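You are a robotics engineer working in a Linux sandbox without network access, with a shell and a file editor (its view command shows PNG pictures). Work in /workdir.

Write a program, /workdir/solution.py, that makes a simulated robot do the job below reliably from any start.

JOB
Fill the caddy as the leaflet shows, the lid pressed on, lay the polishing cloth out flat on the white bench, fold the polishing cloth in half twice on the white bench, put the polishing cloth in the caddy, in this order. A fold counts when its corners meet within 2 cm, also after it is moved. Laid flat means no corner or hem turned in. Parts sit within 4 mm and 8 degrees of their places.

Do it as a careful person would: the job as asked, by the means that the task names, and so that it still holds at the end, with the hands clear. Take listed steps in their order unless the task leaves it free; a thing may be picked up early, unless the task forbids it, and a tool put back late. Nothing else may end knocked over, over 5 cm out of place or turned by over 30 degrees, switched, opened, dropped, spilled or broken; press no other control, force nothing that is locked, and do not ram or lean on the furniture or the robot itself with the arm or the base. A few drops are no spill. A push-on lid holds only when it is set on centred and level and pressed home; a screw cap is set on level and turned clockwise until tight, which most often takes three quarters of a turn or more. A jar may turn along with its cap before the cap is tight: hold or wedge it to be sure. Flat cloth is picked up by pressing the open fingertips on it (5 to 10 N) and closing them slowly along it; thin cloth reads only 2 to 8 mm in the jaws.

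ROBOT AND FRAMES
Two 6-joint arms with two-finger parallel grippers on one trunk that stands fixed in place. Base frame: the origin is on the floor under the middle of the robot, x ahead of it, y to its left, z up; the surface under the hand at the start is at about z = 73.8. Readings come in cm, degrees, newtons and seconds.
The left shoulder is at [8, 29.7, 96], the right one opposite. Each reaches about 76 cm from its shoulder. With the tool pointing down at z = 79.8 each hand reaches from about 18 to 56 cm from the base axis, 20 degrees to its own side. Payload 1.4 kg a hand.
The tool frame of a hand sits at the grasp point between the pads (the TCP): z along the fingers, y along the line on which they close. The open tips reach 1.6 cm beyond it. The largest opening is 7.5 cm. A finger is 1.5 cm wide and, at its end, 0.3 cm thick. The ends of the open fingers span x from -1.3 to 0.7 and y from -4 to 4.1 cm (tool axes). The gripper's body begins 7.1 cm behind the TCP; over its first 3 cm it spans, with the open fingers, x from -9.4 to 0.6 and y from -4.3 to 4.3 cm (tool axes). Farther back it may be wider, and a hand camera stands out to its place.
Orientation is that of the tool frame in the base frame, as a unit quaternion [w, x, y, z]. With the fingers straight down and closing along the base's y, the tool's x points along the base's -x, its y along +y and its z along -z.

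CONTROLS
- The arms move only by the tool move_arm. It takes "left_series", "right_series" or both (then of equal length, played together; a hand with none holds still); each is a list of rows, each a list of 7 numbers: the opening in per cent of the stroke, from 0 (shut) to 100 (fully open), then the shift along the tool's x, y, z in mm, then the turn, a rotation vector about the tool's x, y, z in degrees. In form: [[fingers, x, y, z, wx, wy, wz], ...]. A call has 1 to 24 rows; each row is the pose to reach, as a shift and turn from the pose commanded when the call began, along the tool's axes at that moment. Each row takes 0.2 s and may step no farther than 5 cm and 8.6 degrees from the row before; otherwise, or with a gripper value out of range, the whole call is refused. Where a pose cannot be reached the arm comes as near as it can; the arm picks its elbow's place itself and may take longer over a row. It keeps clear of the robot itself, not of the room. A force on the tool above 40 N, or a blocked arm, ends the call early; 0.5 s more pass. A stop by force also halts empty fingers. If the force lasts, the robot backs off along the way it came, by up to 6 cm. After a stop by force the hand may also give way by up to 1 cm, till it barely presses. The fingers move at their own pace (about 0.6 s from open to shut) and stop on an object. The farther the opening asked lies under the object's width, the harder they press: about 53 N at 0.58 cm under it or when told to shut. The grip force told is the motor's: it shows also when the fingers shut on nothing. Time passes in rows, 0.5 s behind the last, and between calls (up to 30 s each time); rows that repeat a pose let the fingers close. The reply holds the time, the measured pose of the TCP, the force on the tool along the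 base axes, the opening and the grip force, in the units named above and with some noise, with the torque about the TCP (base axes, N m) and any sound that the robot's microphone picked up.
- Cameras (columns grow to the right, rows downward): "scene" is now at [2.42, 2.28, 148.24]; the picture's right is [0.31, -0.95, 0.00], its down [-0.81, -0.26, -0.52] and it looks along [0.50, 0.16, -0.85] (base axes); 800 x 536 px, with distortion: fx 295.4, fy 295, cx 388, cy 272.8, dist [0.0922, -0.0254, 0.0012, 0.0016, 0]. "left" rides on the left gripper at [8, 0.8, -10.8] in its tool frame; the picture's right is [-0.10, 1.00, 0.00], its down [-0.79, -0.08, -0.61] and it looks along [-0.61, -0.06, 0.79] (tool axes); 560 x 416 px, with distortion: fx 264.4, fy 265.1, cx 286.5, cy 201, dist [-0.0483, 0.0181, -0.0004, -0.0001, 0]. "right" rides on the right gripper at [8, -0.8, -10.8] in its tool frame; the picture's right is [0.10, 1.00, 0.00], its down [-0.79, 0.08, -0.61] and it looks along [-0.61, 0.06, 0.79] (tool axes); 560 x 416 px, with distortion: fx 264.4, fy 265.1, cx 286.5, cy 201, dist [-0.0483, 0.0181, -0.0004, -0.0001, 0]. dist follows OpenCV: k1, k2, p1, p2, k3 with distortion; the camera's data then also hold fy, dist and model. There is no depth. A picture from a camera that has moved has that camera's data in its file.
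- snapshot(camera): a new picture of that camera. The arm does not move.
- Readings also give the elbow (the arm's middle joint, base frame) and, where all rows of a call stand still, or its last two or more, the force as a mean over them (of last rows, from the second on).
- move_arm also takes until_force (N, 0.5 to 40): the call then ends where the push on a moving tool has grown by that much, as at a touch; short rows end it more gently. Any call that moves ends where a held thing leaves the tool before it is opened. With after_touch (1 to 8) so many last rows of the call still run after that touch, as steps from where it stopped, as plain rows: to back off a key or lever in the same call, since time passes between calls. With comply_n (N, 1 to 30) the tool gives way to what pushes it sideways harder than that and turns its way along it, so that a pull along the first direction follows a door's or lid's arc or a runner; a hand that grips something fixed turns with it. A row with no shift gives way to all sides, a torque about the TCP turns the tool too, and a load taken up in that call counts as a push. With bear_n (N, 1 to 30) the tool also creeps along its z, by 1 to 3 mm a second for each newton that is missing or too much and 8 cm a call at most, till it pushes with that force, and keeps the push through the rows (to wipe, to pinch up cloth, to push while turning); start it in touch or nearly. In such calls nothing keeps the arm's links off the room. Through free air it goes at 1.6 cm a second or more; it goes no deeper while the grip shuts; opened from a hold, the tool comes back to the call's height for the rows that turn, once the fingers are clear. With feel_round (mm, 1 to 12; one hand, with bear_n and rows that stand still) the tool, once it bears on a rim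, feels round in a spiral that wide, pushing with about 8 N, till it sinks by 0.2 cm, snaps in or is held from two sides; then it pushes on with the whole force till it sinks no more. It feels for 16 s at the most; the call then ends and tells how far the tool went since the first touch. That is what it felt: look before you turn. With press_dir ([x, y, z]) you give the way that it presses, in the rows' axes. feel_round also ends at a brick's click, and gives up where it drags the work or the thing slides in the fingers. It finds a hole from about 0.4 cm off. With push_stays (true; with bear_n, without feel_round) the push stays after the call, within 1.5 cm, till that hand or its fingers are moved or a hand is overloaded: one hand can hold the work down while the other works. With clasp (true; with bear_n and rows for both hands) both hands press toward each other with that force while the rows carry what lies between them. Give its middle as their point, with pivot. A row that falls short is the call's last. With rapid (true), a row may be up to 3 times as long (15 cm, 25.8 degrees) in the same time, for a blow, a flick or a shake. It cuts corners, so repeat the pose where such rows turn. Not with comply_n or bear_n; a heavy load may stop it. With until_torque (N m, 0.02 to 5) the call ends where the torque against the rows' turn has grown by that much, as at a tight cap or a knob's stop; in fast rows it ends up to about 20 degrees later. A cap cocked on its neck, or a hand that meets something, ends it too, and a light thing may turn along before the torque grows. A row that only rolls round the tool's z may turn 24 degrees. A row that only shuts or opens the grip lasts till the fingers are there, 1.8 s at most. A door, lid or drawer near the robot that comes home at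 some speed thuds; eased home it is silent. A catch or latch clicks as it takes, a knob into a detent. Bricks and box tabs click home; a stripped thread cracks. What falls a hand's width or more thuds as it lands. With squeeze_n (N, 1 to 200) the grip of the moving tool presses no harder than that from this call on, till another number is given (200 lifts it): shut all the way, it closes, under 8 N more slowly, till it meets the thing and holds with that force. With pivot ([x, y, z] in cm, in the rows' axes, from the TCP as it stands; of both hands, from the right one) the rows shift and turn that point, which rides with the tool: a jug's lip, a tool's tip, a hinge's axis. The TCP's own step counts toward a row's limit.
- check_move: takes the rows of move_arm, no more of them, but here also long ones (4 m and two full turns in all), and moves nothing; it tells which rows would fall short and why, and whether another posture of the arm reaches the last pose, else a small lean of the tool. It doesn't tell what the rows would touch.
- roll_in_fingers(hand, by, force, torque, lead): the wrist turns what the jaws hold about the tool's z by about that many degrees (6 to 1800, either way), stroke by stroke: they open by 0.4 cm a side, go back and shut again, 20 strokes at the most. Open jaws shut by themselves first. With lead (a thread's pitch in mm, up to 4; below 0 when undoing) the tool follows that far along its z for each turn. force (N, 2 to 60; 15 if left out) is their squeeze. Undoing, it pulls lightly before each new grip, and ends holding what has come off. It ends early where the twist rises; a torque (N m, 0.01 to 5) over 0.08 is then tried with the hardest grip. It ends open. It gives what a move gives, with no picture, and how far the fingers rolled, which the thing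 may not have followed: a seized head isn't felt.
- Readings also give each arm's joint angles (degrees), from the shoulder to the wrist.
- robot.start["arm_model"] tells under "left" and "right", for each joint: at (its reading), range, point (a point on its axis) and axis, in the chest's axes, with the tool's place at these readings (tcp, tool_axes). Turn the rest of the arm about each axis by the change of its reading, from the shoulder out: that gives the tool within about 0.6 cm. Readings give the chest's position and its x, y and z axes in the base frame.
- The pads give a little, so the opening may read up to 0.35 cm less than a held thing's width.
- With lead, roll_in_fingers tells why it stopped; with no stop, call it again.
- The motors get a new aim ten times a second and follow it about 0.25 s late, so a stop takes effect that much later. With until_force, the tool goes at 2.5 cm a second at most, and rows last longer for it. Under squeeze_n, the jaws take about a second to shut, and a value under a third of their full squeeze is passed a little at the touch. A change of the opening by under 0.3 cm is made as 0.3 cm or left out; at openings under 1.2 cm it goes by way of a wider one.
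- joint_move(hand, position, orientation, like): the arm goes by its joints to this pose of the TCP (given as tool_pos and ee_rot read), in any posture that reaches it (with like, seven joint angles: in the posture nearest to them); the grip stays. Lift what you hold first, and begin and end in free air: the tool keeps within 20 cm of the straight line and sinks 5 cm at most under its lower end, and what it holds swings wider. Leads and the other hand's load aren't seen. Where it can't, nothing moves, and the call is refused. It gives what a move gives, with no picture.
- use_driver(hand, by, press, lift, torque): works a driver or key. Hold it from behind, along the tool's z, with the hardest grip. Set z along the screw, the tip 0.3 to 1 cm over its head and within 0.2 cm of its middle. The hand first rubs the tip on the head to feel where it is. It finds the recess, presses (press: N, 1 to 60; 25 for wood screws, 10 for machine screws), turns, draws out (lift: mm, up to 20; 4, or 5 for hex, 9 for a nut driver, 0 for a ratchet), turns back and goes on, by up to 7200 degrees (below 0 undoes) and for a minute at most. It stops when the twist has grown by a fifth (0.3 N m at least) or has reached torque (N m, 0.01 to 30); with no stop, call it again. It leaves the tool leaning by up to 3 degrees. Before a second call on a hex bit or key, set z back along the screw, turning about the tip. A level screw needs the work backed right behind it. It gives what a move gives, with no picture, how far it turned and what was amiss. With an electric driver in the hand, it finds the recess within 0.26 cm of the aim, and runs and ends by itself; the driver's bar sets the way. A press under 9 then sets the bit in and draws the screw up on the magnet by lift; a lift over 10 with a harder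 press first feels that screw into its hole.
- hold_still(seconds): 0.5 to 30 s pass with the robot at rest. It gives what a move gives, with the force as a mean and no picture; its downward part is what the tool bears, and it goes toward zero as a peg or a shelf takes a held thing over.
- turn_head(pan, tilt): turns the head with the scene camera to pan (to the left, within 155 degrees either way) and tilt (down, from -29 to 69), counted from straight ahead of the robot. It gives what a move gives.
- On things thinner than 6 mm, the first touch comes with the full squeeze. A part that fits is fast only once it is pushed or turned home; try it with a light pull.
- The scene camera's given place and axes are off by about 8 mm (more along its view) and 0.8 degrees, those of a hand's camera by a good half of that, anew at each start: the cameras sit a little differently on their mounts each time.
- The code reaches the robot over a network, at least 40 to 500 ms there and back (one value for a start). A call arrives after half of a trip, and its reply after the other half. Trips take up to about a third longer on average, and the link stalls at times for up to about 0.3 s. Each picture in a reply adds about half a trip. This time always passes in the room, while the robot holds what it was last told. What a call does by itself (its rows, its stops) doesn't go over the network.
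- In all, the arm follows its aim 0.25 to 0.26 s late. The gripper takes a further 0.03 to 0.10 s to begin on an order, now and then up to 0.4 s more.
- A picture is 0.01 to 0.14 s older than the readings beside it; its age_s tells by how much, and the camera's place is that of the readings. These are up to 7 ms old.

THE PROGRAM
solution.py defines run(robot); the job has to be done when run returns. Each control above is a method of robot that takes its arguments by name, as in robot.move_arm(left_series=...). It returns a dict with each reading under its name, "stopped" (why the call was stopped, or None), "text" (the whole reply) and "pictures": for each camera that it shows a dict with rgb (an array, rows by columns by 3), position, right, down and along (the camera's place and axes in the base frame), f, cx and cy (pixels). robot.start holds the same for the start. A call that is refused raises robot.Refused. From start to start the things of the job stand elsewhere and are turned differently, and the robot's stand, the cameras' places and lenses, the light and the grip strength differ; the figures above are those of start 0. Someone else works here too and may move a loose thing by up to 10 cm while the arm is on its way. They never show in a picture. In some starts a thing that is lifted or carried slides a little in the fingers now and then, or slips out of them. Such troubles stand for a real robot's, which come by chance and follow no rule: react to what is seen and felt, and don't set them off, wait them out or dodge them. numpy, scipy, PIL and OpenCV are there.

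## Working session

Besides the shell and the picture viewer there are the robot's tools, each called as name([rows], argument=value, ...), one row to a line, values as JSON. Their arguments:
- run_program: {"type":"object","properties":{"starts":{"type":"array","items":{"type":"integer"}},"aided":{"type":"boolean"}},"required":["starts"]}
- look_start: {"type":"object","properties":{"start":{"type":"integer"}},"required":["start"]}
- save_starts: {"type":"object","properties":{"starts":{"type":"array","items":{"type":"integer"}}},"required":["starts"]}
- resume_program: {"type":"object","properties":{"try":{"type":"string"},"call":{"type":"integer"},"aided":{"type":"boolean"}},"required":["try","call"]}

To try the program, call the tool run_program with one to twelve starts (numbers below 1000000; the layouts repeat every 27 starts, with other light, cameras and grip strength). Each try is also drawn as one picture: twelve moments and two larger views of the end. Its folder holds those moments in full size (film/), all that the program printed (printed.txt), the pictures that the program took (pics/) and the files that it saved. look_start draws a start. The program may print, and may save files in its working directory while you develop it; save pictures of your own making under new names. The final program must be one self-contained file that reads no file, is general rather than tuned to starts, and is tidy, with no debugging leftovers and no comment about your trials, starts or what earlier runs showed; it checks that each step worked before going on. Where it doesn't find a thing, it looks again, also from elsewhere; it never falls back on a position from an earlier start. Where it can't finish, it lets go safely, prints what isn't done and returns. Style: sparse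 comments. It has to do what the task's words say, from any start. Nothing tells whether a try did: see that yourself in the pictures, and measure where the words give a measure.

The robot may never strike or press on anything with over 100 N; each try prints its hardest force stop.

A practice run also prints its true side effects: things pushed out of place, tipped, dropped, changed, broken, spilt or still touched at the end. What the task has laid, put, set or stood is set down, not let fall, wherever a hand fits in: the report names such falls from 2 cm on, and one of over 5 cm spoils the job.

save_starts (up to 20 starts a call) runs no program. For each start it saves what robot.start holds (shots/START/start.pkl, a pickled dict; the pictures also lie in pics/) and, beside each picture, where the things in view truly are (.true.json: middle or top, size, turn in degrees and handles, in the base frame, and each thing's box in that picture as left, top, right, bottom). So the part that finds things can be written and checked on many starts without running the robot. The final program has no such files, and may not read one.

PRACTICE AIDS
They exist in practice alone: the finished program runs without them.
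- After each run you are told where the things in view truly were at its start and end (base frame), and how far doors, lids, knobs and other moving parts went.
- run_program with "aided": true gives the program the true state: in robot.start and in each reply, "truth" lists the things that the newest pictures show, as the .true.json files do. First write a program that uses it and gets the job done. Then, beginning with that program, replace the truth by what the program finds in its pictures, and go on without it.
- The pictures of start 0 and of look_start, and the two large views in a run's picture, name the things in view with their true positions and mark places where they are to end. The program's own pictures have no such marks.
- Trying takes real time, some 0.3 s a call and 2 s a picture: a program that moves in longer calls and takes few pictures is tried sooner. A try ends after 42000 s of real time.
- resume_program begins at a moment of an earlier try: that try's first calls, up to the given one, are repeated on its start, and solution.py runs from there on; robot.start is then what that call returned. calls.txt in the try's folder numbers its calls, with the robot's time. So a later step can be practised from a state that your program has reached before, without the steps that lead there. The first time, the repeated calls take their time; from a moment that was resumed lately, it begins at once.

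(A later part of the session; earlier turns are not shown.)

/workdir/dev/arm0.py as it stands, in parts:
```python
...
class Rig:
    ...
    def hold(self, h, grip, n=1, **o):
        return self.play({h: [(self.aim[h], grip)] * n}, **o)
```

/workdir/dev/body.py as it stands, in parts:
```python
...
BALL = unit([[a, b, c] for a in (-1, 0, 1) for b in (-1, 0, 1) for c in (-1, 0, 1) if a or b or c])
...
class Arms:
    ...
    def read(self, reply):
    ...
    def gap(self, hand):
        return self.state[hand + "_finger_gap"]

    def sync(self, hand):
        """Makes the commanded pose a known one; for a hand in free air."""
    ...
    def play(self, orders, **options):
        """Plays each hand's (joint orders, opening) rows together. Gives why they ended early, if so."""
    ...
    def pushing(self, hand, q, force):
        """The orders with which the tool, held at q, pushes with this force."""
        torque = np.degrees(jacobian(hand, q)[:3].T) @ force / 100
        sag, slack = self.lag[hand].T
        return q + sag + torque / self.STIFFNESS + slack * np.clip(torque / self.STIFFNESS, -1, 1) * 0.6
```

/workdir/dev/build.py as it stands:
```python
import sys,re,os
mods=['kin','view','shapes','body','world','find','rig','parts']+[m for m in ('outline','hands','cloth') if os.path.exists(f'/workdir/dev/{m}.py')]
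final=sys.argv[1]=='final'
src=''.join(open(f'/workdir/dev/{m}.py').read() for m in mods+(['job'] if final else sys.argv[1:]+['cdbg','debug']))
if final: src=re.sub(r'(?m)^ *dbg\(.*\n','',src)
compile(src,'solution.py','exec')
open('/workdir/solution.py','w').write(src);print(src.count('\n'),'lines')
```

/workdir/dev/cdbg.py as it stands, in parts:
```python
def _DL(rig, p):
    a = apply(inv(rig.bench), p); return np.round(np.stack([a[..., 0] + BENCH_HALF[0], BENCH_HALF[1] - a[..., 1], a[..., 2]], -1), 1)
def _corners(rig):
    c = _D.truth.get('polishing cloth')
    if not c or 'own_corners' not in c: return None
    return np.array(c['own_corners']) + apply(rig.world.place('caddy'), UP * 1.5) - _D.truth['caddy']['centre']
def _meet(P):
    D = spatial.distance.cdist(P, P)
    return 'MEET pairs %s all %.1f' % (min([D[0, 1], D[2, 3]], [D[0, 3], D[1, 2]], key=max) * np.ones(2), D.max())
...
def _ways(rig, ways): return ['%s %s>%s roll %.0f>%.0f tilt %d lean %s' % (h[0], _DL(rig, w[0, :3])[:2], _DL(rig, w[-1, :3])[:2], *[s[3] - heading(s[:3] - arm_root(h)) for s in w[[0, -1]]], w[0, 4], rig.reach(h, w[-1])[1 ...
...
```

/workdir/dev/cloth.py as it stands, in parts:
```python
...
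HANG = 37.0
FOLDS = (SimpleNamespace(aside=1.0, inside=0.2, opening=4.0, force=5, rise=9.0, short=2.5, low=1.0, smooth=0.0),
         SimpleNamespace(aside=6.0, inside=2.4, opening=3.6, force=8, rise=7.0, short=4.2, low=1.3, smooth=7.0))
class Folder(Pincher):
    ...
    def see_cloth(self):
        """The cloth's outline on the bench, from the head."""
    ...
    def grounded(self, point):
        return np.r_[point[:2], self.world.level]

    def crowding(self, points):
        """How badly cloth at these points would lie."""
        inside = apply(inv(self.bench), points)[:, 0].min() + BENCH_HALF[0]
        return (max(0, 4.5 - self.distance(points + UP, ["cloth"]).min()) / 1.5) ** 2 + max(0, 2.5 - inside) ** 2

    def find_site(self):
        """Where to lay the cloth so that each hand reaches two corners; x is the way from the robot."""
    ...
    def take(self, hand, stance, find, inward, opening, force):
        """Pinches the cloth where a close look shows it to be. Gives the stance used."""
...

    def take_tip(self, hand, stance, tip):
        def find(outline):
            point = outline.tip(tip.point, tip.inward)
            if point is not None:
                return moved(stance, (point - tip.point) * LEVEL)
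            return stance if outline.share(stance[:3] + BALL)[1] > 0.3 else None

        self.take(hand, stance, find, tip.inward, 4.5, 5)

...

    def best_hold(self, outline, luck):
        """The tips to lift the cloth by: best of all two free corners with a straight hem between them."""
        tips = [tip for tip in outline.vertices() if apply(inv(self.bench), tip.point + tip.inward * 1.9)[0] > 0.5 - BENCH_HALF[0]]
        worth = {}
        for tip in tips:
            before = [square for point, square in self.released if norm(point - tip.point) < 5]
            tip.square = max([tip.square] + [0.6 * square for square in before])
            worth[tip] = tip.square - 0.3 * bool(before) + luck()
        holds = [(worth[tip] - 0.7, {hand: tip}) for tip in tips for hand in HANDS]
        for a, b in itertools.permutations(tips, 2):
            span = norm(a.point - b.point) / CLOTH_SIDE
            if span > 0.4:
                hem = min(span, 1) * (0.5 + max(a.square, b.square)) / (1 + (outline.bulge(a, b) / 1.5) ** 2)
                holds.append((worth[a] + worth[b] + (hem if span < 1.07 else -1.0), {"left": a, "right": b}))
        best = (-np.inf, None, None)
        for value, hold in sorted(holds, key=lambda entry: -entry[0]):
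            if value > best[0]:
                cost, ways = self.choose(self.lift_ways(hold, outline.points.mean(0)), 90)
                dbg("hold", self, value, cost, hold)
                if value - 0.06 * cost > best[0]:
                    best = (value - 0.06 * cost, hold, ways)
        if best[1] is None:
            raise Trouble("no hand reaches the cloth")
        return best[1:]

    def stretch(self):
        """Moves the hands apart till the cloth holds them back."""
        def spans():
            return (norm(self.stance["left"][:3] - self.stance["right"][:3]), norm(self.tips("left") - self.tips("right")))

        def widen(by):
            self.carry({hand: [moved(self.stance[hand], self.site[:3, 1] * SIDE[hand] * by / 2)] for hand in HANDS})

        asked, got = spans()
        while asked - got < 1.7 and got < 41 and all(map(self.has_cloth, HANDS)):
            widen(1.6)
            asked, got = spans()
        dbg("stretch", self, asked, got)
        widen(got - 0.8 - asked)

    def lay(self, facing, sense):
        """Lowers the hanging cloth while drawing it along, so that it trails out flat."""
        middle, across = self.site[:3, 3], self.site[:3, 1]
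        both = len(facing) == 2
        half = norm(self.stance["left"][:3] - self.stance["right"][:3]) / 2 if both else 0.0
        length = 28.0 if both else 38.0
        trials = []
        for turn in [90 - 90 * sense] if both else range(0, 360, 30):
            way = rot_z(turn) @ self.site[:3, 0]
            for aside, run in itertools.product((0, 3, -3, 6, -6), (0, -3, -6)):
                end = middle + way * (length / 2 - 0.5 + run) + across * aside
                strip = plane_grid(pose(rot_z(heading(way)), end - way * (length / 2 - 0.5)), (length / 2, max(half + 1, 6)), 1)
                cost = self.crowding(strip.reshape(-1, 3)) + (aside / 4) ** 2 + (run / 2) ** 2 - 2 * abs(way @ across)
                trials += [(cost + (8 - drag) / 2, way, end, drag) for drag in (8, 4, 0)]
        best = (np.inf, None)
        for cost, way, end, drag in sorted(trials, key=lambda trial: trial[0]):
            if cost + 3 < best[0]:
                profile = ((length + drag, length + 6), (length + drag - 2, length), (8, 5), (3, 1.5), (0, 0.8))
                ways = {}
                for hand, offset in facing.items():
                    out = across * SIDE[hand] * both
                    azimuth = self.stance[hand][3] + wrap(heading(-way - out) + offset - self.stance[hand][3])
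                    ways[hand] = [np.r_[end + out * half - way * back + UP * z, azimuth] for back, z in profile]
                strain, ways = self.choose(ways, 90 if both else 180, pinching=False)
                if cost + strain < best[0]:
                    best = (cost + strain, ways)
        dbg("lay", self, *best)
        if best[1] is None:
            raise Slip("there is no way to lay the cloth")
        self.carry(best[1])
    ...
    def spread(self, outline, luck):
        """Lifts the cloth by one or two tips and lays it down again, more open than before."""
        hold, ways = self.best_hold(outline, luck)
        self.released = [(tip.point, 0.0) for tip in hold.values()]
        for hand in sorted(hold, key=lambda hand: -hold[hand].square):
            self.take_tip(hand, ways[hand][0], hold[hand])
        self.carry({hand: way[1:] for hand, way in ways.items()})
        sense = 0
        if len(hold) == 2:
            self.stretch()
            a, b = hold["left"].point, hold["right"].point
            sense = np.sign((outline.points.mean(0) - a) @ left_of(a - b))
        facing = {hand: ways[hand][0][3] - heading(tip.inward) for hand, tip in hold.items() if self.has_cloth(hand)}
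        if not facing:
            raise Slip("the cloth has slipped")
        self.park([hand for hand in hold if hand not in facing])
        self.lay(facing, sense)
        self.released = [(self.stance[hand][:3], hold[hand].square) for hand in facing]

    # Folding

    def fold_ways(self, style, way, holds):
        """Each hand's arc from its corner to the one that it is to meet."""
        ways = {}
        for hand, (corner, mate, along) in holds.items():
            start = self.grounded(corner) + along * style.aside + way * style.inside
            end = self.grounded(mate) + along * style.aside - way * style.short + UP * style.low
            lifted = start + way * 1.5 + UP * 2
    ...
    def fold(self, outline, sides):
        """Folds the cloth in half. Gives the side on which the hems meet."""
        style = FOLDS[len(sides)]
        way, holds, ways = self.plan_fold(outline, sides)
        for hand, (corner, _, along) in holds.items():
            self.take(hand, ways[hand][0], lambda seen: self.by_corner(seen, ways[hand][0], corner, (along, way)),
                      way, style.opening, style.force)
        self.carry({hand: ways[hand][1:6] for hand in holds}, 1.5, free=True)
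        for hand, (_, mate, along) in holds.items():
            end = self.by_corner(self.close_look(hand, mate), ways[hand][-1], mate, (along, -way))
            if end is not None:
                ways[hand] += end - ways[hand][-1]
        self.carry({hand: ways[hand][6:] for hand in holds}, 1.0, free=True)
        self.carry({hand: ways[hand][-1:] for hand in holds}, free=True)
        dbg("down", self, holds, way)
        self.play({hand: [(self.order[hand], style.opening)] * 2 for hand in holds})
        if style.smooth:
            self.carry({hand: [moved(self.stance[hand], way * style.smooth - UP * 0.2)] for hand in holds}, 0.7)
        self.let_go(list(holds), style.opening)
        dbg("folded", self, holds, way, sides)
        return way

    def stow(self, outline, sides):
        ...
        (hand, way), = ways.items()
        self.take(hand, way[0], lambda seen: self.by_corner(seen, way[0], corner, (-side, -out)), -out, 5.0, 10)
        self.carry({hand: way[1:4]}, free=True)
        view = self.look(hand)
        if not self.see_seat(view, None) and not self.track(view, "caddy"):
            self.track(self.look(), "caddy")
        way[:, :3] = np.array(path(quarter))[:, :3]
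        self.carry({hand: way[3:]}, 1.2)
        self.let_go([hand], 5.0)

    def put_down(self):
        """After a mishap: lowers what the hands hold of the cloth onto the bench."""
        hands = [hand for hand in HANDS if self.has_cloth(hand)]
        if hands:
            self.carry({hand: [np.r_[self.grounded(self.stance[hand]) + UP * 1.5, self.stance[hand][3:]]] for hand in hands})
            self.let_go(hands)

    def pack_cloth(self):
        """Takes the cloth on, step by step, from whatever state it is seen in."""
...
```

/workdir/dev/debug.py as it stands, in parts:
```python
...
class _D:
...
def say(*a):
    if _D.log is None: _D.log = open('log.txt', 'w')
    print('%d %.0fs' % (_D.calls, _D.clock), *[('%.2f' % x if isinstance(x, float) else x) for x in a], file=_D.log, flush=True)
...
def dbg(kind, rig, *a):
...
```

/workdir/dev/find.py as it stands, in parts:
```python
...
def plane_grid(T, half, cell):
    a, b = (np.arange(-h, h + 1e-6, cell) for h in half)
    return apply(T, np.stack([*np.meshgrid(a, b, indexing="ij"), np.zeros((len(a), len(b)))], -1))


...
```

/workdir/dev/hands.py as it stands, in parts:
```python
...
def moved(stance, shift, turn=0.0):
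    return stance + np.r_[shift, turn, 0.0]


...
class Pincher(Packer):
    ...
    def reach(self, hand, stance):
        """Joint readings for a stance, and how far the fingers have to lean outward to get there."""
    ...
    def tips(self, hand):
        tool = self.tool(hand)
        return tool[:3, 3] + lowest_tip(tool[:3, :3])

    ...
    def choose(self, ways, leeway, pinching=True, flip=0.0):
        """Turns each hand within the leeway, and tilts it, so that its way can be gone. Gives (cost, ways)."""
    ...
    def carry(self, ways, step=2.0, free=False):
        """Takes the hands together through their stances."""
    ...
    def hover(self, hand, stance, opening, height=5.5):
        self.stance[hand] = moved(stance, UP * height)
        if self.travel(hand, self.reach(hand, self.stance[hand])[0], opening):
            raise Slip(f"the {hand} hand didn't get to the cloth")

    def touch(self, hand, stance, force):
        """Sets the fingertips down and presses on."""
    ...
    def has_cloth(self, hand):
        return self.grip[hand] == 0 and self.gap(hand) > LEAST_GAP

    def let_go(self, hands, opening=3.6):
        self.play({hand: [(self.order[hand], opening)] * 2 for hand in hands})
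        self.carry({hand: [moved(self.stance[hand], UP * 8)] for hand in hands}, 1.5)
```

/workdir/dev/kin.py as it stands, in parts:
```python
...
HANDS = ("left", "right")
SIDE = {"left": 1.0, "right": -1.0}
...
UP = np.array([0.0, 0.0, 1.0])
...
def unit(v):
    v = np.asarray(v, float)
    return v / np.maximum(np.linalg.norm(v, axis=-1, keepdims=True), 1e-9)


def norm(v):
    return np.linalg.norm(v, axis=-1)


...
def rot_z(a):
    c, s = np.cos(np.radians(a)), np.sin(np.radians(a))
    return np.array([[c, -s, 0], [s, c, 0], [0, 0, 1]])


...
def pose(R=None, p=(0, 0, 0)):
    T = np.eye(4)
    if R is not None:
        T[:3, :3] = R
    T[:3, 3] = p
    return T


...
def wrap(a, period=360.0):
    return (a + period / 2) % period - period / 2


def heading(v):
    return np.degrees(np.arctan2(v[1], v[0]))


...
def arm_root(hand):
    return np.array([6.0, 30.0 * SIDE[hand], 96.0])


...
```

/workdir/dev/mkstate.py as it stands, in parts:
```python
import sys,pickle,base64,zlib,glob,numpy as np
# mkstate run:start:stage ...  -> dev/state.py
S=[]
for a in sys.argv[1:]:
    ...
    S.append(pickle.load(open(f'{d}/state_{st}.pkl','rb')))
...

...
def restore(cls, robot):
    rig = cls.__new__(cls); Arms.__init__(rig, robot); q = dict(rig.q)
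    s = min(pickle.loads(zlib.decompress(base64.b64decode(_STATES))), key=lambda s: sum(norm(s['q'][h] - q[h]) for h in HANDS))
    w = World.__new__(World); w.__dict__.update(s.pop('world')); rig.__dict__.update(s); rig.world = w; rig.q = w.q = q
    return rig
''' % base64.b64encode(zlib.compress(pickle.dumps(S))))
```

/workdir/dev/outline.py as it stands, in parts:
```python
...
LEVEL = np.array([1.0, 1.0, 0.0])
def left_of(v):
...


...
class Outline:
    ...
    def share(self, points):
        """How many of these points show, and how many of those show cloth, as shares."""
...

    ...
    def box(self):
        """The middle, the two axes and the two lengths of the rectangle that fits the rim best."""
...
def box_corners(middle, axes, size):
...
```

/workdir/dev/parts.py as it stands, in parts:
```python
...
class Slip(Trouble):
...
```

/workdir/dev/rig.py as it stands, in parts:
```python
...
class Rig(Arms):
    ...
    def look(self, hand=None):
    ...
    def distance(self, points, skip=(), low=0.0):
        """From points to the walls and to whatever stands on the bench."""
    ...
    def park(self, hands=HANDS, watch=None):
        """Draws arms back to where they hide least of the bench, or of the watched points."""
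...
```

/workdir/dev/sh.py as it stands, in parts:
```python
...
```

```bash
cd /workdir/dev && ./lg 28 7 0 999 'follow\|route\| obs \|touch\|STAGE' 170 | head -90; python sh.py 5 0.9 28:7:c
```

```text
1 275s track None stand 0.40 [81.46 -4.04 75.38] False
1 275s CLOTH 0 area 0.20 flaw 22.39 [17.8 9.6] 2.80 2.90 open 0.20 
1 275s hold 0.21 inf l [ 6. 16.1] 0.08 r [23.4 11.9] 0.04
1 275s hold 0.21 inf l [23.4 11.9] 0.04 r [ 6. 16.1] 0.08
1 275s hold 0.17 inf l [12.1 11.8] 0.04 r [29.1 17.7] 0.07
1 275s hold 0.17 inf l [29.1 17.7] 0.07 r [ 6. 16.1] 0.08
1 275s hold 0.17 inf l [29.1 17.7] 0.07 r [12.1 11.8] 0.04
1 275s hold 0.17 inf l [ 6. 16.1] 0.08 r [29.1 17.7] 0.07
1 275s hold 0.16 inf l [25.5 21.5] 0.03 r [ 6. 16.1] 0.08
1 275s hold 0.16 inf l [ 6. 16.1] 0.08 r [25.5 21.5] 0.03
1 275s hold 0.10 inf l [25.5 21.5] 0.03 r [12.1 11.8] 0.04
1 275s hold 0.10 inf l [12.1 11.8] 0.04 r [25.5 21.5] 0.03
1 275s hold -0.63 0.06 l [29.1 17.7] 0.07
1 275s hold -0.63 inf r [29.1 17.7] 0.07
1 275s hold -0.63 0.05 l [ 6. 16.1] 0.08
1 275s hold -0.63 inf r [ 6. 16.1] 0.08
10 296s pinch left 0.21 [-11.14 0. ]
12 303s lay -1.77 l [12.4 67. ]>[28.1 23.8] roll 84>29 tilt 0 lean 0
19 322s track None stand 0.80 [55.35 -3.16 75.38] False
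19 322s CLOTH 0 area 0.42 flaw 18.28 [13.3 31.9] 9.10 6.50 open 0.42 
19 322s hold 0.91 inf l [26.5 51.1] 0.24 r [28.8 22.2] 0.07
19 322s hold 0.90 0.66 l [28.8 22.2] 0.07 r [26.5 51.1] 0.24
27 340s pinch right 0.16 [-14.26 35. ]
36 356s pinch left 0.23 [69.9 0. ]
41 364s stretch 32.43 30.35
42 364s lay 0.65 l [ 5.7 13.6]>[39.5 26. ] roll 6>30 tilt 12 lean 4 r [-4.4 41.4]>[29.4 53.7] roll -105>-68 tilt 12 lean 16
49 391s CLOTH 0 area 0.76 flaw 7.30 [23.1 29.3] 3.00 2.40 open 0.75 
49 391s hold 2.27 inf l [12.3 50.6] 0.59 r [17. 21.9] 0.72
49 391s hold 2.27 0.10 l [17. 21.9] 0.72 r [12.3 50.6] 0.59
58 407s pinch left 0.21 [-43.91 0. ]
66 421s pinch right 0.21 [43.95 0. ]
69 427s stretch 29.55 26.87
70 428s lay 0.34 l [47.4 30.6]>[13.5 18.4] roll -56>-70 tilt 0 lean 0 r [38.5 55.1]>[ 4.6 42.9] roll 4>-27 tilt 12 lean 0
77 447s CLOTH 0 area 0.93 flaw 1.57 [28.3 29. ] 0.60 1.40 open 0.94 
77 447s hold 1.93 0.99 l [ 2.8 43.2] 0.67 r [28.5 54.5] 0.65
77 447s hold 1.92 1.01 l [28.5 54.5] 0.65 r [ 2.8 43.2] 0.67
85 463s pinch left 0.26 [31.98 0. ]
93 476s pinch right 0.21 [96.67 46. ]
97 485s stretch 28.61 26.56
98 485s lay 0.35 l [47.4 30.8]>[13.6 18.5] roll -56>-70 tilt 0 lean 0 r [38.6 55. ]>[ 4.8 42.6] roll -19>-49 tilt 0 lean 0
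105 506s CLOTH 0 area 0.93 flaw 1.63 [28.2 28.9] 0.70 1.20 open 0.94 
105 506s hold 1.72 inf l [14.1 16.6] 0.19 r [40. 26.1] 0.51
105 506s hold 1.70 inf l [40. 26.1] 0.51 r [14.1 16.6] 0.19
105 506s hold 1.69 0.12 l [14.1 16.6] 0.19 r [ 3.1 41.7] 0.58
105 506s hold 1.68 inf l [ 3.1 41.7] 0.58 r [14.1 16.6] 0.19
113 522s pinch right 0.29 [24.37 12. ]
121 535s pinch left 0.18 [109.55 0. ]
125 542s stretch 29.46 26.87
126 543s lay 0.42 l [47.4 30.7]>[13.6 18.3] roll 101>88 tilt 0 lean 0 r [38.5 55.2]>[ 4.6 42.8] roll 4>-26 tilt 12 lean 0
133 562s CLOTH 0 area 0.89 flaw 1.77 [28.2 28.2] 2.50 2.20 open 0.90 
133 562s hold 1.97 inf l [40.1 29.1] 0.59 r [13.2 18.2] 0.57
133 562s hold 1.97 inf l [13.2 18.2] 0.57 r [40.1 29.1] 0.59
133 562s hold 1.60 inf l [ 2.9 43.6] 0.21 r [13.2 18.2] 0.57
133 562s hold 1.60 0.11 l [13.2 18.2] 0.57 r [ 2.9 43.6] 0.21
141 579s pinch left 0.21 [-57.25 0. ]
149 592s pinch right 0.26 [25.59 12. ]
151 597s stretch 26.44 24.56
152 598s lay 0.36 l [47. 31.7]>[13.2 19.4] roll -55>-68 tilt 12 lean 0 r [38.9 54.1]>[ 5. 41.8] roll 3>-27 tilt 12 lean 0
159 618s CLOTH 0 area 0.90 flaw 1.95 [27.9 28.6] 0.80 1.50 open 0.92 
159 618s hold 1.79 inf l [28.9 52.5] 0.32 r [39.4 26.1] 0.50
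159 618s hold 1.79 1.06 l [39.4 26.1] 0.50 r [28.9 52.5] 0.32
167 635s pinch left 0.21 [25.02 12. ]
175 650s pinch right 0.21 [75.94 35. ]
177 655s stretch 27.53 24.91
178 656s lay 0.46 l [ 4.8 16.2]>[38.6 28.5] roll 12>33 tilt 12 lean 3 r [-3.5 38.8]>[30.4 51.1] roll 8>42 tilt 24 lean 12
185 678s CLOTH 0 area 0.83 flaw 4.42 [25.7 28.6] 1.70 1.20 open 0.85 
185 678s hold 1.54 0.11 l [17.2 18.7] 0.42 r [ 7.2 46.4] 0.66
185 678s hold 1.54 inf l [ 7.2 46.4] 0.66 r [17.2 18.7] 0.42
193 692s pinch right 0.34 [39.57 12. ]
201 707s pinch left 0.26 [-66.2 0. ]
202 711s stretch 26.47 24.43
203 712s lay 0.36 l [47. 31.8]>[13.2 19.5] roll -55>-68 tilt 12 lean 0 r [38.9 54. ]>[ 5.1 41.7] roll 3>-27 tilt 12 lean 0
210 732s CLOTH 0 area 0.80 flaw 5.89 [24.4 28.4] 1.10 1.30 open 0.82 
210 732s hold 2.13 inf l [14.2 17.1] 0.58 r [37.1 25.6] 0.52
210 732s hold 2.13 inf l [37.1 25.6] 0.52 r [14.2 17.1] 0.58
210 732s hold 1.82 0.09 l [14.2 17.1] 0.58 r [ 3. 40.9] 0.40
210 732s hold 1.81 inf l [ 3. 40.9] 0.40 r [14.2 17.1] 0.58
218 749s pinch left 0.34 [-50.23 0. ]
226 762s pinch right 0.36 [12.67 0. ]
228 768s stretch 25.94 23.19
229 768s lay 0.48 l [46.8 32.4]>[12.9 20.1] roll -54>-66 tilt 12 lean 0 r [39.1 53.4]>[ 5.3 41.1] roll 2>-27 tilt 24 lean 0
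236 788s CLOTH 0 area 0.73 flaw 6.43 [23.9 26.8] 1.40 2.10 open 0.74 
236 788s Traceback (most recent call last):
 File "solution.py", line 2431, in run
 _run(Spy(robot))
 ~~~~^^^^^^^^^^^^
 File "solution.py", line 2313, in run
 rig.pack_cloth()
 ~~~~~~~~~~~~~~^^
 File "solution.py", line 2278, in pack_cloth
```

View /workdir/v/a.png

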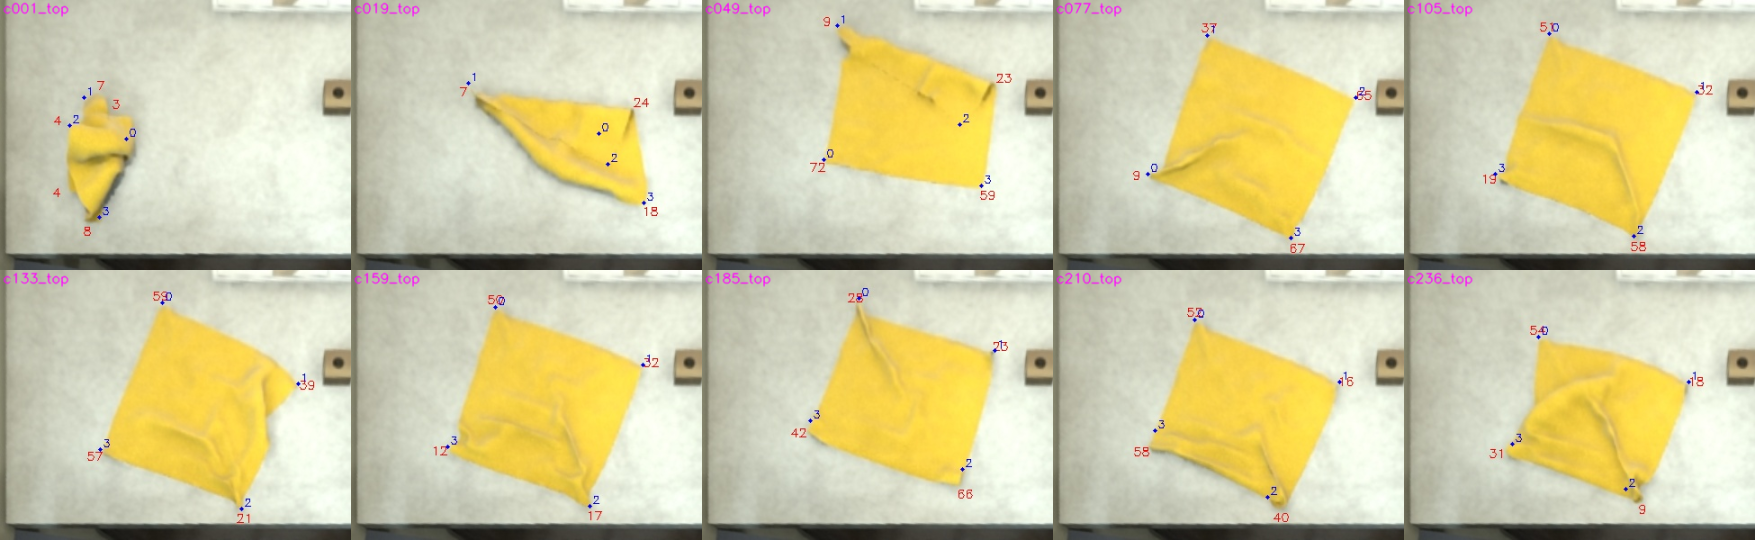

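```bash
cd /workdir/dev && python - <<'E'
s=open('mkstate.py').read()
s=s.replace("rig.q = w.q = q\n","rig.q = w.q = q\n    rig.__dict__.setdefault('stance', {}); rig.__dict__.setdefault('released', [])\n    if sum(norm(s['q'][h] - q[h]) for h in HANDS) > 0.3:\n        for h in HANDS: rig.synced[h] = False; rig.grip[h] = rig.gap(h); rig.sync(h)\n")
open('mkstate.py','w').write(s)
s=open('cloth.py').read()
a=s.index('    def take_tip');b=s.index('    def best_hold')
s=s[:a]+'''    def take_tip(self, hand, stance, tip, inward):
        def find(outline):
            point = outline.tip(tip.point, tip.inward)
            if point is not None:
                return moved(stance, (point - tip.point) * LEVEL)
            return stance if outline.share(stance[:3] + BALL)[1] > 0.3 else None

        self.take(hand, stance, find, inward, 4.0, 5)

    def lift_ways(self, tips, middle):
        """Ways from tips of the cloth up to over the site. Two hands close across the line between them."""
        between = np.mean([tip.point for tip in tips.values()], 0)
        turn = wrap(heading(self.site[:3, 1]) - heading(tips["left"].point - between)) if len(tips) == 2 else 0.0
        stages = ((between, 0, 0), (0.5 * (between + middle), 20, 0.3), (self.site[:3, 3], HANG + 7 * (len(tips) == 1), 1))
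        ways = {}
        for hand, tip in tips.items():
            along = unit(between - tip.point) if len(tips) == 2 else tip.inward
            bite = tip.inward * 0.3 + along * 0.7 if tip.square > 0.3 and len(tips) == 2 else tip.inward * 1.5
            ways[hand] = [np.r_[self.grounded(at) + UP * height + rot_z(share * turn) @ (tip.point + bite - between),
                                heading(along) + share * turn] for at, height, share in stages]
        return ways

'''+s[b:]
s=s.replace("self.choose(self.lift_ways(hold, outline.points.mean(0)), 90)","self.choose(self.lift_ways(hold, outline.points.mean(0)), 80)")
s=s.replace("value - 0.06 * cost","value - 0.25 * cost")
s=s.replace("widen(got - 0.8 - asked)","widen(got + 0.7 - asked)")
s=s.replace('''            self.take_tip(hand, ways[hand][0], hold[hand])''','''            self.take_tip(hand, ways[hand][0], hold[hand], hold[hand].inward)''')
a=s.index('        sense = 0');b=s.index('        if not facing')
s=s[:a]+'''        if len(hold) == 2:
            self.stretch()
        facing = [hand for hand in hold if self.has_cloth(hand)]
'''+s[b:]
s=s.replace("self.lay(facing, sense)","self.lay(facing)").replace("def lay(self, facing, sense):","def lay(self, facing):")
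s=s.replace("for turn in [90 - 90 * sense] if both else range(0, 360, 30):","for turn in range(0, 360, 180 if both else 30):")
s=s.replace("(run / 2) ** 2 - 2 * abs(way @ across)","(run / 2) ** 2\n                cost += turn / 20 if both else -2 * abs(way @ across)")
s=s.replace("for hand, offset in facing.items():","for hand in facing:")
s=s.replace("wrap(heading(-way - out) + offset - self.stance[hand][3])","wrap(heading(way) + 90 - self.stance[hand][3], 180)")
s=s.replace("facing","hands")
open('cloth.py','w').write(s)
E
cat > c2.py <<'E'


def smooth(rig, o, k, force):
    middle, axes, size = o.box(); C = box_corners(middle, axes, size - 6)[[k, k + 2]]
    C = C[np.argsort(-C @ rig.site[:3, 1])]
    out = {h: unit(c - middle) for h, c in zip(HANDS, C)}
    cost, ways = rig.choose({h: [np.r_[rig.grounded(c), heading(c - arm_root(h))]] for h, c in zip(HANDS, C)}, 80)
    say('smooth', float(cost), *_ways(rig, ways))
    for h in HANDS: rig.hover(h, ways[h][0], 1.5, 4)
    for h in HANDS: rig.touch(h, ways[h][0], force)
    at = {h: np.r_[rig.tips(h), ways[h][0, 3:]] for h in HANDS}
    rig.play({h: [(rig.pushing(h, rig.reach(h, moved(at[h], out[h] * d))[0], -UP * force + out[h] * 2 * d), 1.5) for d in np.linspace(0, 2, 6)] for h in HANDS})
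    say('  went', *[(rig.tips(h) - at[h][:3]) @ np.array([out[h], UP]).T for h in HANDS])
    for h in HANDS: rig.stance[h] = np.r_[rig.tips(h), at[h][3:]]
    rig.let_go(HANDS, 1.5)
def run(robot):
    rig = restore(Folder, robot); rig.site = rig.find_site()
    o = rig.see_cloth(); dbg("cloth", rig, o, [])
    for k in range(2 if robot.start['clock'] < 480 else 3):
        if robot.start['clock'] < 480: smooth(rig, o, k, 3)
        else: rig.spread(o, lambda: 0)
        o = rig.see_cloth(); dbg("cloth", rig, o, [])
E
python mkstate.py 28:7:s1 && python build.py state c2
```

```text
2453 lines
```

resume_program(try="028_start7", call=270, aided=true)

```text
start 7: the program ran to its end; ended at 508 s after 32 calls; force stops 0; side effects: none; picture: runs/029_start7/film.png
truly, at the start (base frame, cm): caddy middle [53.3, -23.3, 76.4], turned -96.0 degrees; beeswax tin middle [61.7, 17.6, 77.1], turned 18.0 degrees; round wax brush middle [64.2, 10.0, 80.4], turned 146.0 degrees; small oil flask middle [54.2, 3.0, 79.1], turned -13.0 degrees; cork block middle [45.8, 9.5, 77.3], turned -10.0 degrees; tin lid middle [53.8, 25.2, 75.5], turned -84.0 degrees; polishing cloth middle [39.6, 37.1, 77.3], its own corners [[42.9, 33.4, 75.0], [48.8, 41.9, 75.8], [41.4, 41.6, 79.3], [27.8, 36.1, 75.1]], 20% lying open; white bench top [61.0, 10.1, 75.0], turned -82.0 degrees; caddy top [49.3, -22.9, 75.5], turned -96.0 degrees; brush stand middle [56.0, -3.8, 76.1], turned -82.0 degrees
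truly, at the end (base frame, cm): caddy middle [53.3, -23.3, 76.4], turned -96.0 degrees; beeswax tin middle [64.7, -17.2, 77.7], turned -47.0 degrees; round wax brush middle [64.2, -22.4, 81.0], turned 71.0 degrees; small oil flask middle [63.9, -26.9, 79.7], turned 11.0 degrees; cork block middle [63.2, -32.2, 77.9], turned -96.0 degrees; tin lid middle [64.7, -17.2, 79.6], turned -148.0 degrees; polishing cloth middle [45.6, 21.5, 75.1], its own corners [[33.7, 39.1, 75.0], [62.0, 32.2, 75.0], [57.3, 4.1, 75.0], [29.0, 10.2, 75.0]], 94% lying open; white bench top [61.0, 10.1, 75.0], turned -82.0 degrees; caddy top [49.3, -22.9, 75.5], turned -96.0 degrees; brush stand middle [56.0, -3.8, 76.1], turned -82.0 degrees
a93 a95 a94 real 73s
```

resume_program(try="028_start7", call=298, aided=true)

```text
start 7: the program ran to its end; ended at 687 s after 88 calls; force stops 0; side effects: none; picture: runs/030_start7/film.png
truly, at the start (base frame, cm): caddy middle [53.3, -23.3, 76.4], turned -96.0 degrees; beeswax tin middle [61.7, 17.6, 77.1], turned 18.0 degrees; round wax brush middle [64.2, 10.0, 80.4], turned 146.0 degrees; small oil flask middle [54.2, 3.0, 79.1], turned -13.0 degrees; cork block middle [45.8, 9.5, 77.3], turned -10.0 degrees; tin lid middle [53.8, 25.2, 75.5], turned -84.0 degrees; polishing cloth middle [39.6, 37.1, 77.3], its own corners [[42.9, 33.4, 75.0], [48.8, 41.9, 75.8], [41.4, 41.6, 79.3], [27.8, 36.1, 75.1]], 20% lying open; white bench top [61.0, 10.1, 75.0], turned -82.0 degrees; caddy top [49.3, -22.9, 75.5], turned -96.0 degrees; brush stand middle [56.0, -3.8, 76.1], turned -82.0 degrees
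truly, at the end (base frame, cm): caddy middle [53.3, -23.3, 76.4], turned -96.0 degrees; beeswax tin middle [64.7, -17.2, 77.7], turned -47.0 degrees; round wax brush middle [64.2, -22.4, 81.0], turned 71.0 degrees; small oil flask middle [63.9, -26.9, 79.7], turned 11.0 degrees; cork block middle [63.2, -32.2, 77.9], turned -96.0 degrees; tin lid middle [64.7, -17.2, 79.6], turned -148.0 degrees; polishing cloth middle [49.7, 18.3, 75.1], its own corners [[36.1, 33.6, 76.0], [34.7, 4.1, 75.5], [59.0, 3.8, 77.2], [61.0, 31.9, 77.1]], 91% lying open; white bench top [61.0, 10.1, 75.0], turned -82.0 degrees; caddy top [49.3, -22.9, 75.5], turned -96.0 degrees
a93 a96 a91 a90 real 356s
```

```bash
cd /workdir/dev; for n in 29 30; do ./lg $n 7 0 999 'follow\|route\| obs \|touch\|STAGE\| inf ' 170 | head -40; done; python sh.py 4 0.9 29:7:c 30:7:c
```

```text
3 449s track None stand 0.80 [55.34 -3.15 75.38] False
3 449s CLOTH 0 area 0.93 flaw 1.56 [28.3 29. ] 0.60 1.40 open 0.94 
3 449s smooth 0.15 l [36.3 29.9]>[36.3 29.9] roll 0>0 tilt 12 lean 0 r [ 6.7 42.3]>[ 6.7 42.3] roll 0>0 tilt 12 lean 0
13 469s went [2.15 0.09] [ 1.44 -0. ]
18 481s CLOTH 0 area 0.95 flaw 1.17 [28.7 28.6] 0.90 0.90 open 0.96 
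18 481s smooth 0.49 l [15.6 20.3]>[15.6 20.3] roll 0>0 tilt 0 lean 0 r [28.2 49.8]>[28.2 49.8] roll 0>0 tilt 35 lean 0
27 497s went [ 2.39 -0.08] [ 3.12 -0.01]
32 508s CLOTH 0 area 0.94 flaw 1.57 [28.3 28.5] 1.00 1.10 open 0.94 
3 507s track None stand 0.80 [55.35 -3.16 75.38] False
3 507s CLOTH 0 area 0.93 flaw 1.62 [28.2 28.9] 0.70 1.20 open 0.94 
3 507s hold 1.80 0.80 l [ 3.1 41.7] 0.59 r [29.2 52.8] 0.31
3 507s hold 1.80 2.67 l [29.2 52.8] 0.31 r [ 3.1 41.7] 0.59
3 507s hold 1.67 0.58 l [40. 26.] 0.56 r [29.2 52.8] 0.31
3 507s hold 1.65 0.13 l [14.1 16.6] 0.19 r [ 3.1 41.7] 0.59
11 523s pinch right 0.18 [75.32 0. ]
19 535s pinch left 0.26 [ 75.32 -12. ]
23 543s stretch 30.08 27.31
24 544s lay 2.81 l [ 7.5 14.7]>[41.3 27. ] roll 55>76 tilt 12 lean 9 r [-2.1 41. ]>[31.7 53.3] roll 10>45 tilt 24 lean 13
31 566s CLOTH 0 area 0.96 flaw 3.34 [29.4 29.6] 4.70 3.30 open 0.97 
31 566s hold 1.97 2.29 l [32. 54.] 0.70 r [ 7.7 39.6] 0.24
31 566s hold 1.97 1.09 l [ 7.7 39.6] 0.24 r [32. 54.] 0.70
39 581s pinch right 0.18 [-1.68 35. ]
48 596s pinch left 0.18 [-21.68 24. ]
52 603s stretch 29.62 27.46
53 604s lay 4.06 l [ 7.5 14.7]>[41.3 27. ] roll -102>-81 tilt 12 lean 9 r [-2.1 41.1]>[31.7 53.4] roll -125>-90 tilt 12 lean 22
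60 627s CLOTH 0 area 0.91 flaw 3.25 [26.8 29.3] 0.70 2.00 open 0.92 
60 627s hold 2.28 1.64 l [44. 26.7] 0.61 r [33.4 52.7] 0.63
60 627s hold 2.26 2.66 l [33.4 52.7] 0.63 r [ 6.7 40.8] 0.80
60 627s hold 2.26 1.10 l [ 6.7 40.8] 0.80 r [33.4 52.7] 0.63
68 642s pinch left 0.13 [-14.99 0. ]
76 656s ! {'right': 'row 4 (row 4: the arm would meet the other arm; short by 1.1 cm and 0.0 degrees)'}
76 656s pinch right 0.18 [25.01 35. ]
79 663s stretch 30.51 27.97
80 664s lay 4.10 l [ 7.6 14.4]>[41.4 26.7] roll -103>-82 tilt 12 lean 9 r [-2.2 41.4]>[31.6 53.7] roll -125>-90 tilt 12 lean 21
88 687s CLOTH 0 area 0.90 flaw 3.64 [26.4 29.6] 0.40 0.90 open 0.91 
```

View /workdir/v/a.png

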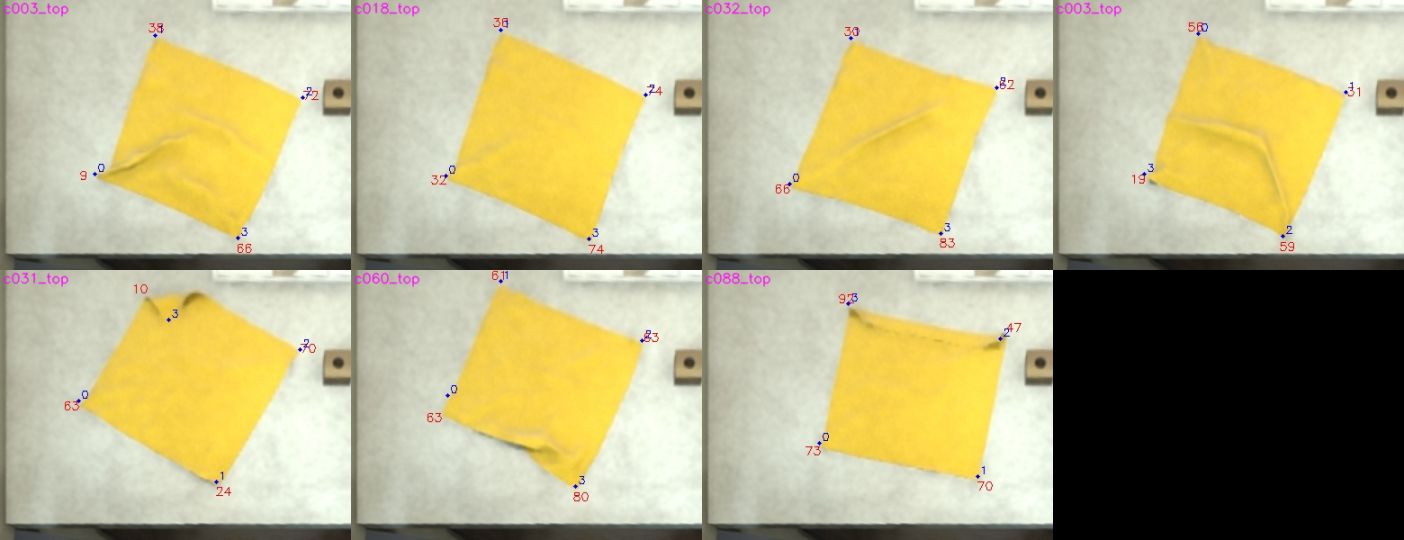

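```bash
cd /workdir/dev && grep -h touch ../runs/028_start7/log.txt | awk '{$1="";$2="";$3=""; printf "%s;", $0}' | tr -s ' '; echo; python - <<'E'
s=open('cloth.py').read()
a=s.index('    def lay(');b=s.index('    # Folding')
s=s[:a]+'''    def lay(self, hands, turns):
        """Lowers the hanging cloth while drawing it along, so that it trails out flat."""
        middle, across = self.site[:3, 3], self.site[:3, 1]
        both = len(hands) == 2
        half = norm(self.stance["left"][:3] - self.stance["right"][:3]) / 2 if both else 0.0
        length = 28.0 if both else 38.0
        trials = []
        for turn, aside, run, drag in itertools.product(turns, (0, 3, -3, 6, -6), (0, -3, -6), (8, 4, 0)):
            way = rot_z(turn) @ self.site[:3, 0]
            end = middle + way * (length / 2 - 1.5 + run) + across * aside
            strip = plane_grid(pose(rot_z(heading(way)), end - way * (length / 2 - 1)), (length / 2 + 1, max(half + 1, 6)), 1)
            cost = self.crowding(strip.reshape(-1, 3)) + max(0, 2 - self.distance(strip[0] - way * drag + UP, ["cloth"]).min())
            trials.append((cost + (aside / 4) ** 2 + (run / 2) ** 2 - 2 * abs(way @ across) - drag / 2, way, end, drag))
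        best = (np.inf, None)
        for cost, way, end, drag in sorted(trials, key=lambda trial: trial[0]):
            if cost + 3 < best[0]:
                profile = ((length + drag, length + 6), (length + drag - 1, length + 1), (length - 5, length - 7),
                           (6, 4.5), (2.5, 1.5), (0, 0.8), (-5, 0.6))
                ways = {}
                for hand in hands:
                    azimuth = self.stance[hand][3] + wrap(heading(way) + 90 - self.stance[hand][3], 180)
                    ways[hand] = [np.r_[end + across * SIDE[hand] * half - way * back + UP * z, azimuth] for back, z in profile]
                strain, ways = self.choose(ways, 80, pinching=False)
                if cost + strain < best[0]:
                    best = (cost + strain, ways)
        dbg("lay", self, *best)
        if best[1] is None:
            raise Slip("there is no way to lay the cloth")
        self.carry({hand: way[:-1] for hand, way in best[1].items()})
        self.let_go({hand: way[-1] for hand, way in best[1].items()})

    def spread(self, outline, luck):
        """Lifts the cloth by one or two tips and lays it down again, more open than before."""
        hold, ways = self.best_hold(outline, luck)
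        self.released = [(tip.point, 0.0) for tip in hold.values()]
        for hand in sorted(hold, key=lambda hand: -hold[hand].square):
            self.take_tip(hand, ways[hand][0], hold[hand])
        self.carry({hand: way[1:3] for hand, way in ways.items()})
        if len(hold) == 2:
            self.stretch()
        hands = [hand for hand in hold if self.has_cloth(hand)]
        if not hands:
            raise Slip("the cloth has slipped")
        self.park([hand for hand in hold if hand not in hands])
        turns = range(0, 360, 30)
        if len(hands) == 2:
            a, b = hold["left"].point, hold["right"].point
            turns = [180 * ((outline.points.mean(0) - a) @ left_of(a - b) < 0)]
        self.lay(hands, turns)
        self.released = [(self.stance[hand][:3], hold[hand].square) for hand in hands]

'''+s[b:]
s=s.replace("def take_tip(self, hand, stance, tip, inward):","def take_tip(self, hand, stance, tip):").replace("find, inward, 4.0, 5)","find, tip.inward, 4.0, 5)")
s=s.replace("stages = ((between, 0, 0), (0.5 * (between + middle), 20, 0.3), (self.site[:3, 3], HANG + 7 * (len(tips) == 1), 1))","stages = ((between, 0, 0), (0.5 * (between + middle), 20, 0.3),\n                  (self.site[:3, 3], HANG + 7 * (len(tips) == 1), 1), (self.site[:3, 3], 1, 1))")
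s=s.replace("outline.points.mean(0)), 80)","outline.points.mean(0)), 80, flip=0.5)")
s=s.replace("if norm(point - tip.point) < 5]","if norm((point - tip.point) * LEVEL) < 7]")
s=s.replace('''        self.play({hand: [(self.order[hand], style.opening)] * 2 for hand in holds})
        if style.smooth:
            self.carry({hand: [moved(self.stance[hand], way * style.smooth - UP * 0.2)] for hand in holds}, 0.7)
        self.let_go(list(holds), style.opening)
''','''        self.let_go({hand: moved(self.stance[hand], way * style.smooth - UP * 0.2) for hand in holds})
''').replace("smooth=0.0","smooth=5.0")
s=s.replace("self.let_go([hand], 5.0)","self.let_go({hand: way[-1]}, 5.0)").replace("self.let_go(hands)","self.let_go({hand: self.stance[hand] for hand in hands})")
open('cloth.py','w').write(s)
s=open('hands.py').read()
s=s[:s.index('    def let_go')]+'''    def let_go(self, ends, opening=2.4):
        """Opens the jaws and strokes on to the end stances, which lays down what they held."""
        dbg("peek", self, ends)
        self.play({hand: [(self.order[hand], opening)] * 2 for hand in ends})
        self.carry({hand: [end] for hand, end in ends.items()}, 0.7)
        dbg("peek", self, ends)
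        self.carry({hand: [moved(end, UP * 8)] for hand, end in ends.items()}, 1.5)
'''
open('hands.py','w').write(s)
E
cat >> cdbg.py <<'E'
def dbg_peek(rig, hands):
    for h in hands if globals().get('PEEK') else []:
        v = rig.look(h); cv2.imwrite('p%03d.jpg' % _D.calls, v.rgb[:, :, ::-1]); P = _corners(rig)
        say('  peek', h, _DL(rig, rig.tips(h)), '' if P is None else _DL(rig, P[np.argmin(norm(P - rig.tips(h)))]))
E
cat > c1.py <<'E'


def run(robot):
    rig = restore(Folder, robot)
    rig.pack_cloth()
    rig.park(); rig.look(); say('END', _meet(_corners(rig)))
MAXN = 4; PEEK = 1
E
python build.py state c1
```

```text
 left [-0.43 -0.03 -0.56]; right [-0.49 -0.15 -0.05]; left [-0.63 -0.11 -0.66]; left [ 0.08 0.2 -0.26]; right [ 0.03 -0.18 0.43]; left [-0.1 0.35 -0.1 ]; right [0.05 0.02 0.04]; right [-0.11 -0.02 0.44]; left [-0.23 -0.04 -0.13]; left [-0.05 -0.28 -0.01]; right [-0.03 0.24 0.53]; left [-0.61 -0.85 -0.2 ]; right [-0.17 0.2 0.35]; right [-0.14 0.11 0.45]; left [-0.15 0.01 -0.08]; left [-0.11 -0.24 -0.02]; right [0.05 0.1 0.71];
2446 lines
```

resume_program(try="028_start7", call=298, aided=true)

```text
start 7: the program ran to its end; ended at 754 s after 151 calls; force stops 0; side effects: none; picture: runs/031_start7/film.png
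truly, at the start (base frame, cm): caddy middle [53.3, -23.3, 76.4], turned -96.0 degrees; beeswax tin middle [61.7, 17.6, 77.1], turned 18.0 degrees; round wax brush middle [64.2, 10.0, 80.4], turned 146.0 degrees; small oil flask middle [54.2, 3.0, 79.1], turned -13.0 degrees; cork block middle [45.8, 9.5, 77.3], turned -10.0 degrees; tin lid middle [53.8, 25.2, 75.5], turned -84.0 degrees; polishing cloth middle [39.6, 37.1, 77.3], its own corners [[42.9, 33.4, 75.0], [48.8, 41.9, 75.8], [41.4, 41.6, 79.3], [27.8, 36.1, 75.1]], 20% lying open; white bench top [61.0, 10.1, 75.0], turned -82.0 degrees; caddy top [49.3, -22.9, 75.5], turned -96.0 degrees; brush stand middle [56.0, -3.8, 76.1], turned -82.0 degrees
truly, at the end (base frame, cm): caddy middle [53.3, -23.3, 76.4], turned -96.0 degrees; beeswax tin middle [64.7, -17.2, 77.7], turned -47.0 degrees; round wax brush middle [64.2, -22.4, 81.0], turned 71.0 degrees; small oil flask middle [63.9, -26.9, 79.7], turned 11.0 degrees; cork block middle [63.2, -32.2, 77.9], turned -96.0 degrees; tin lid middle [64.7, -17.2, 79.6], turned -148.0 degrees; polishing cloth middle [39.9, 22.0, 75.4], its own corners [[35.7, 42.4, 75.0], [38.6, 16.3, 75.0], [39.4, 2.5, 75.0], [57.8, 24.9, 76.0]], 70% lying open; white bench top [61.0, 10.1, 75.0], turned -82.0 degrees; caddy top [49.3, -22.9, 75.5], turned -96.0 degrees; brush stand middle [56.0, -3.8, 76.1], turned -82.0 degrees
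KeyError: 'enough'
a93 a96 F53 G32 a67 real 522s
```

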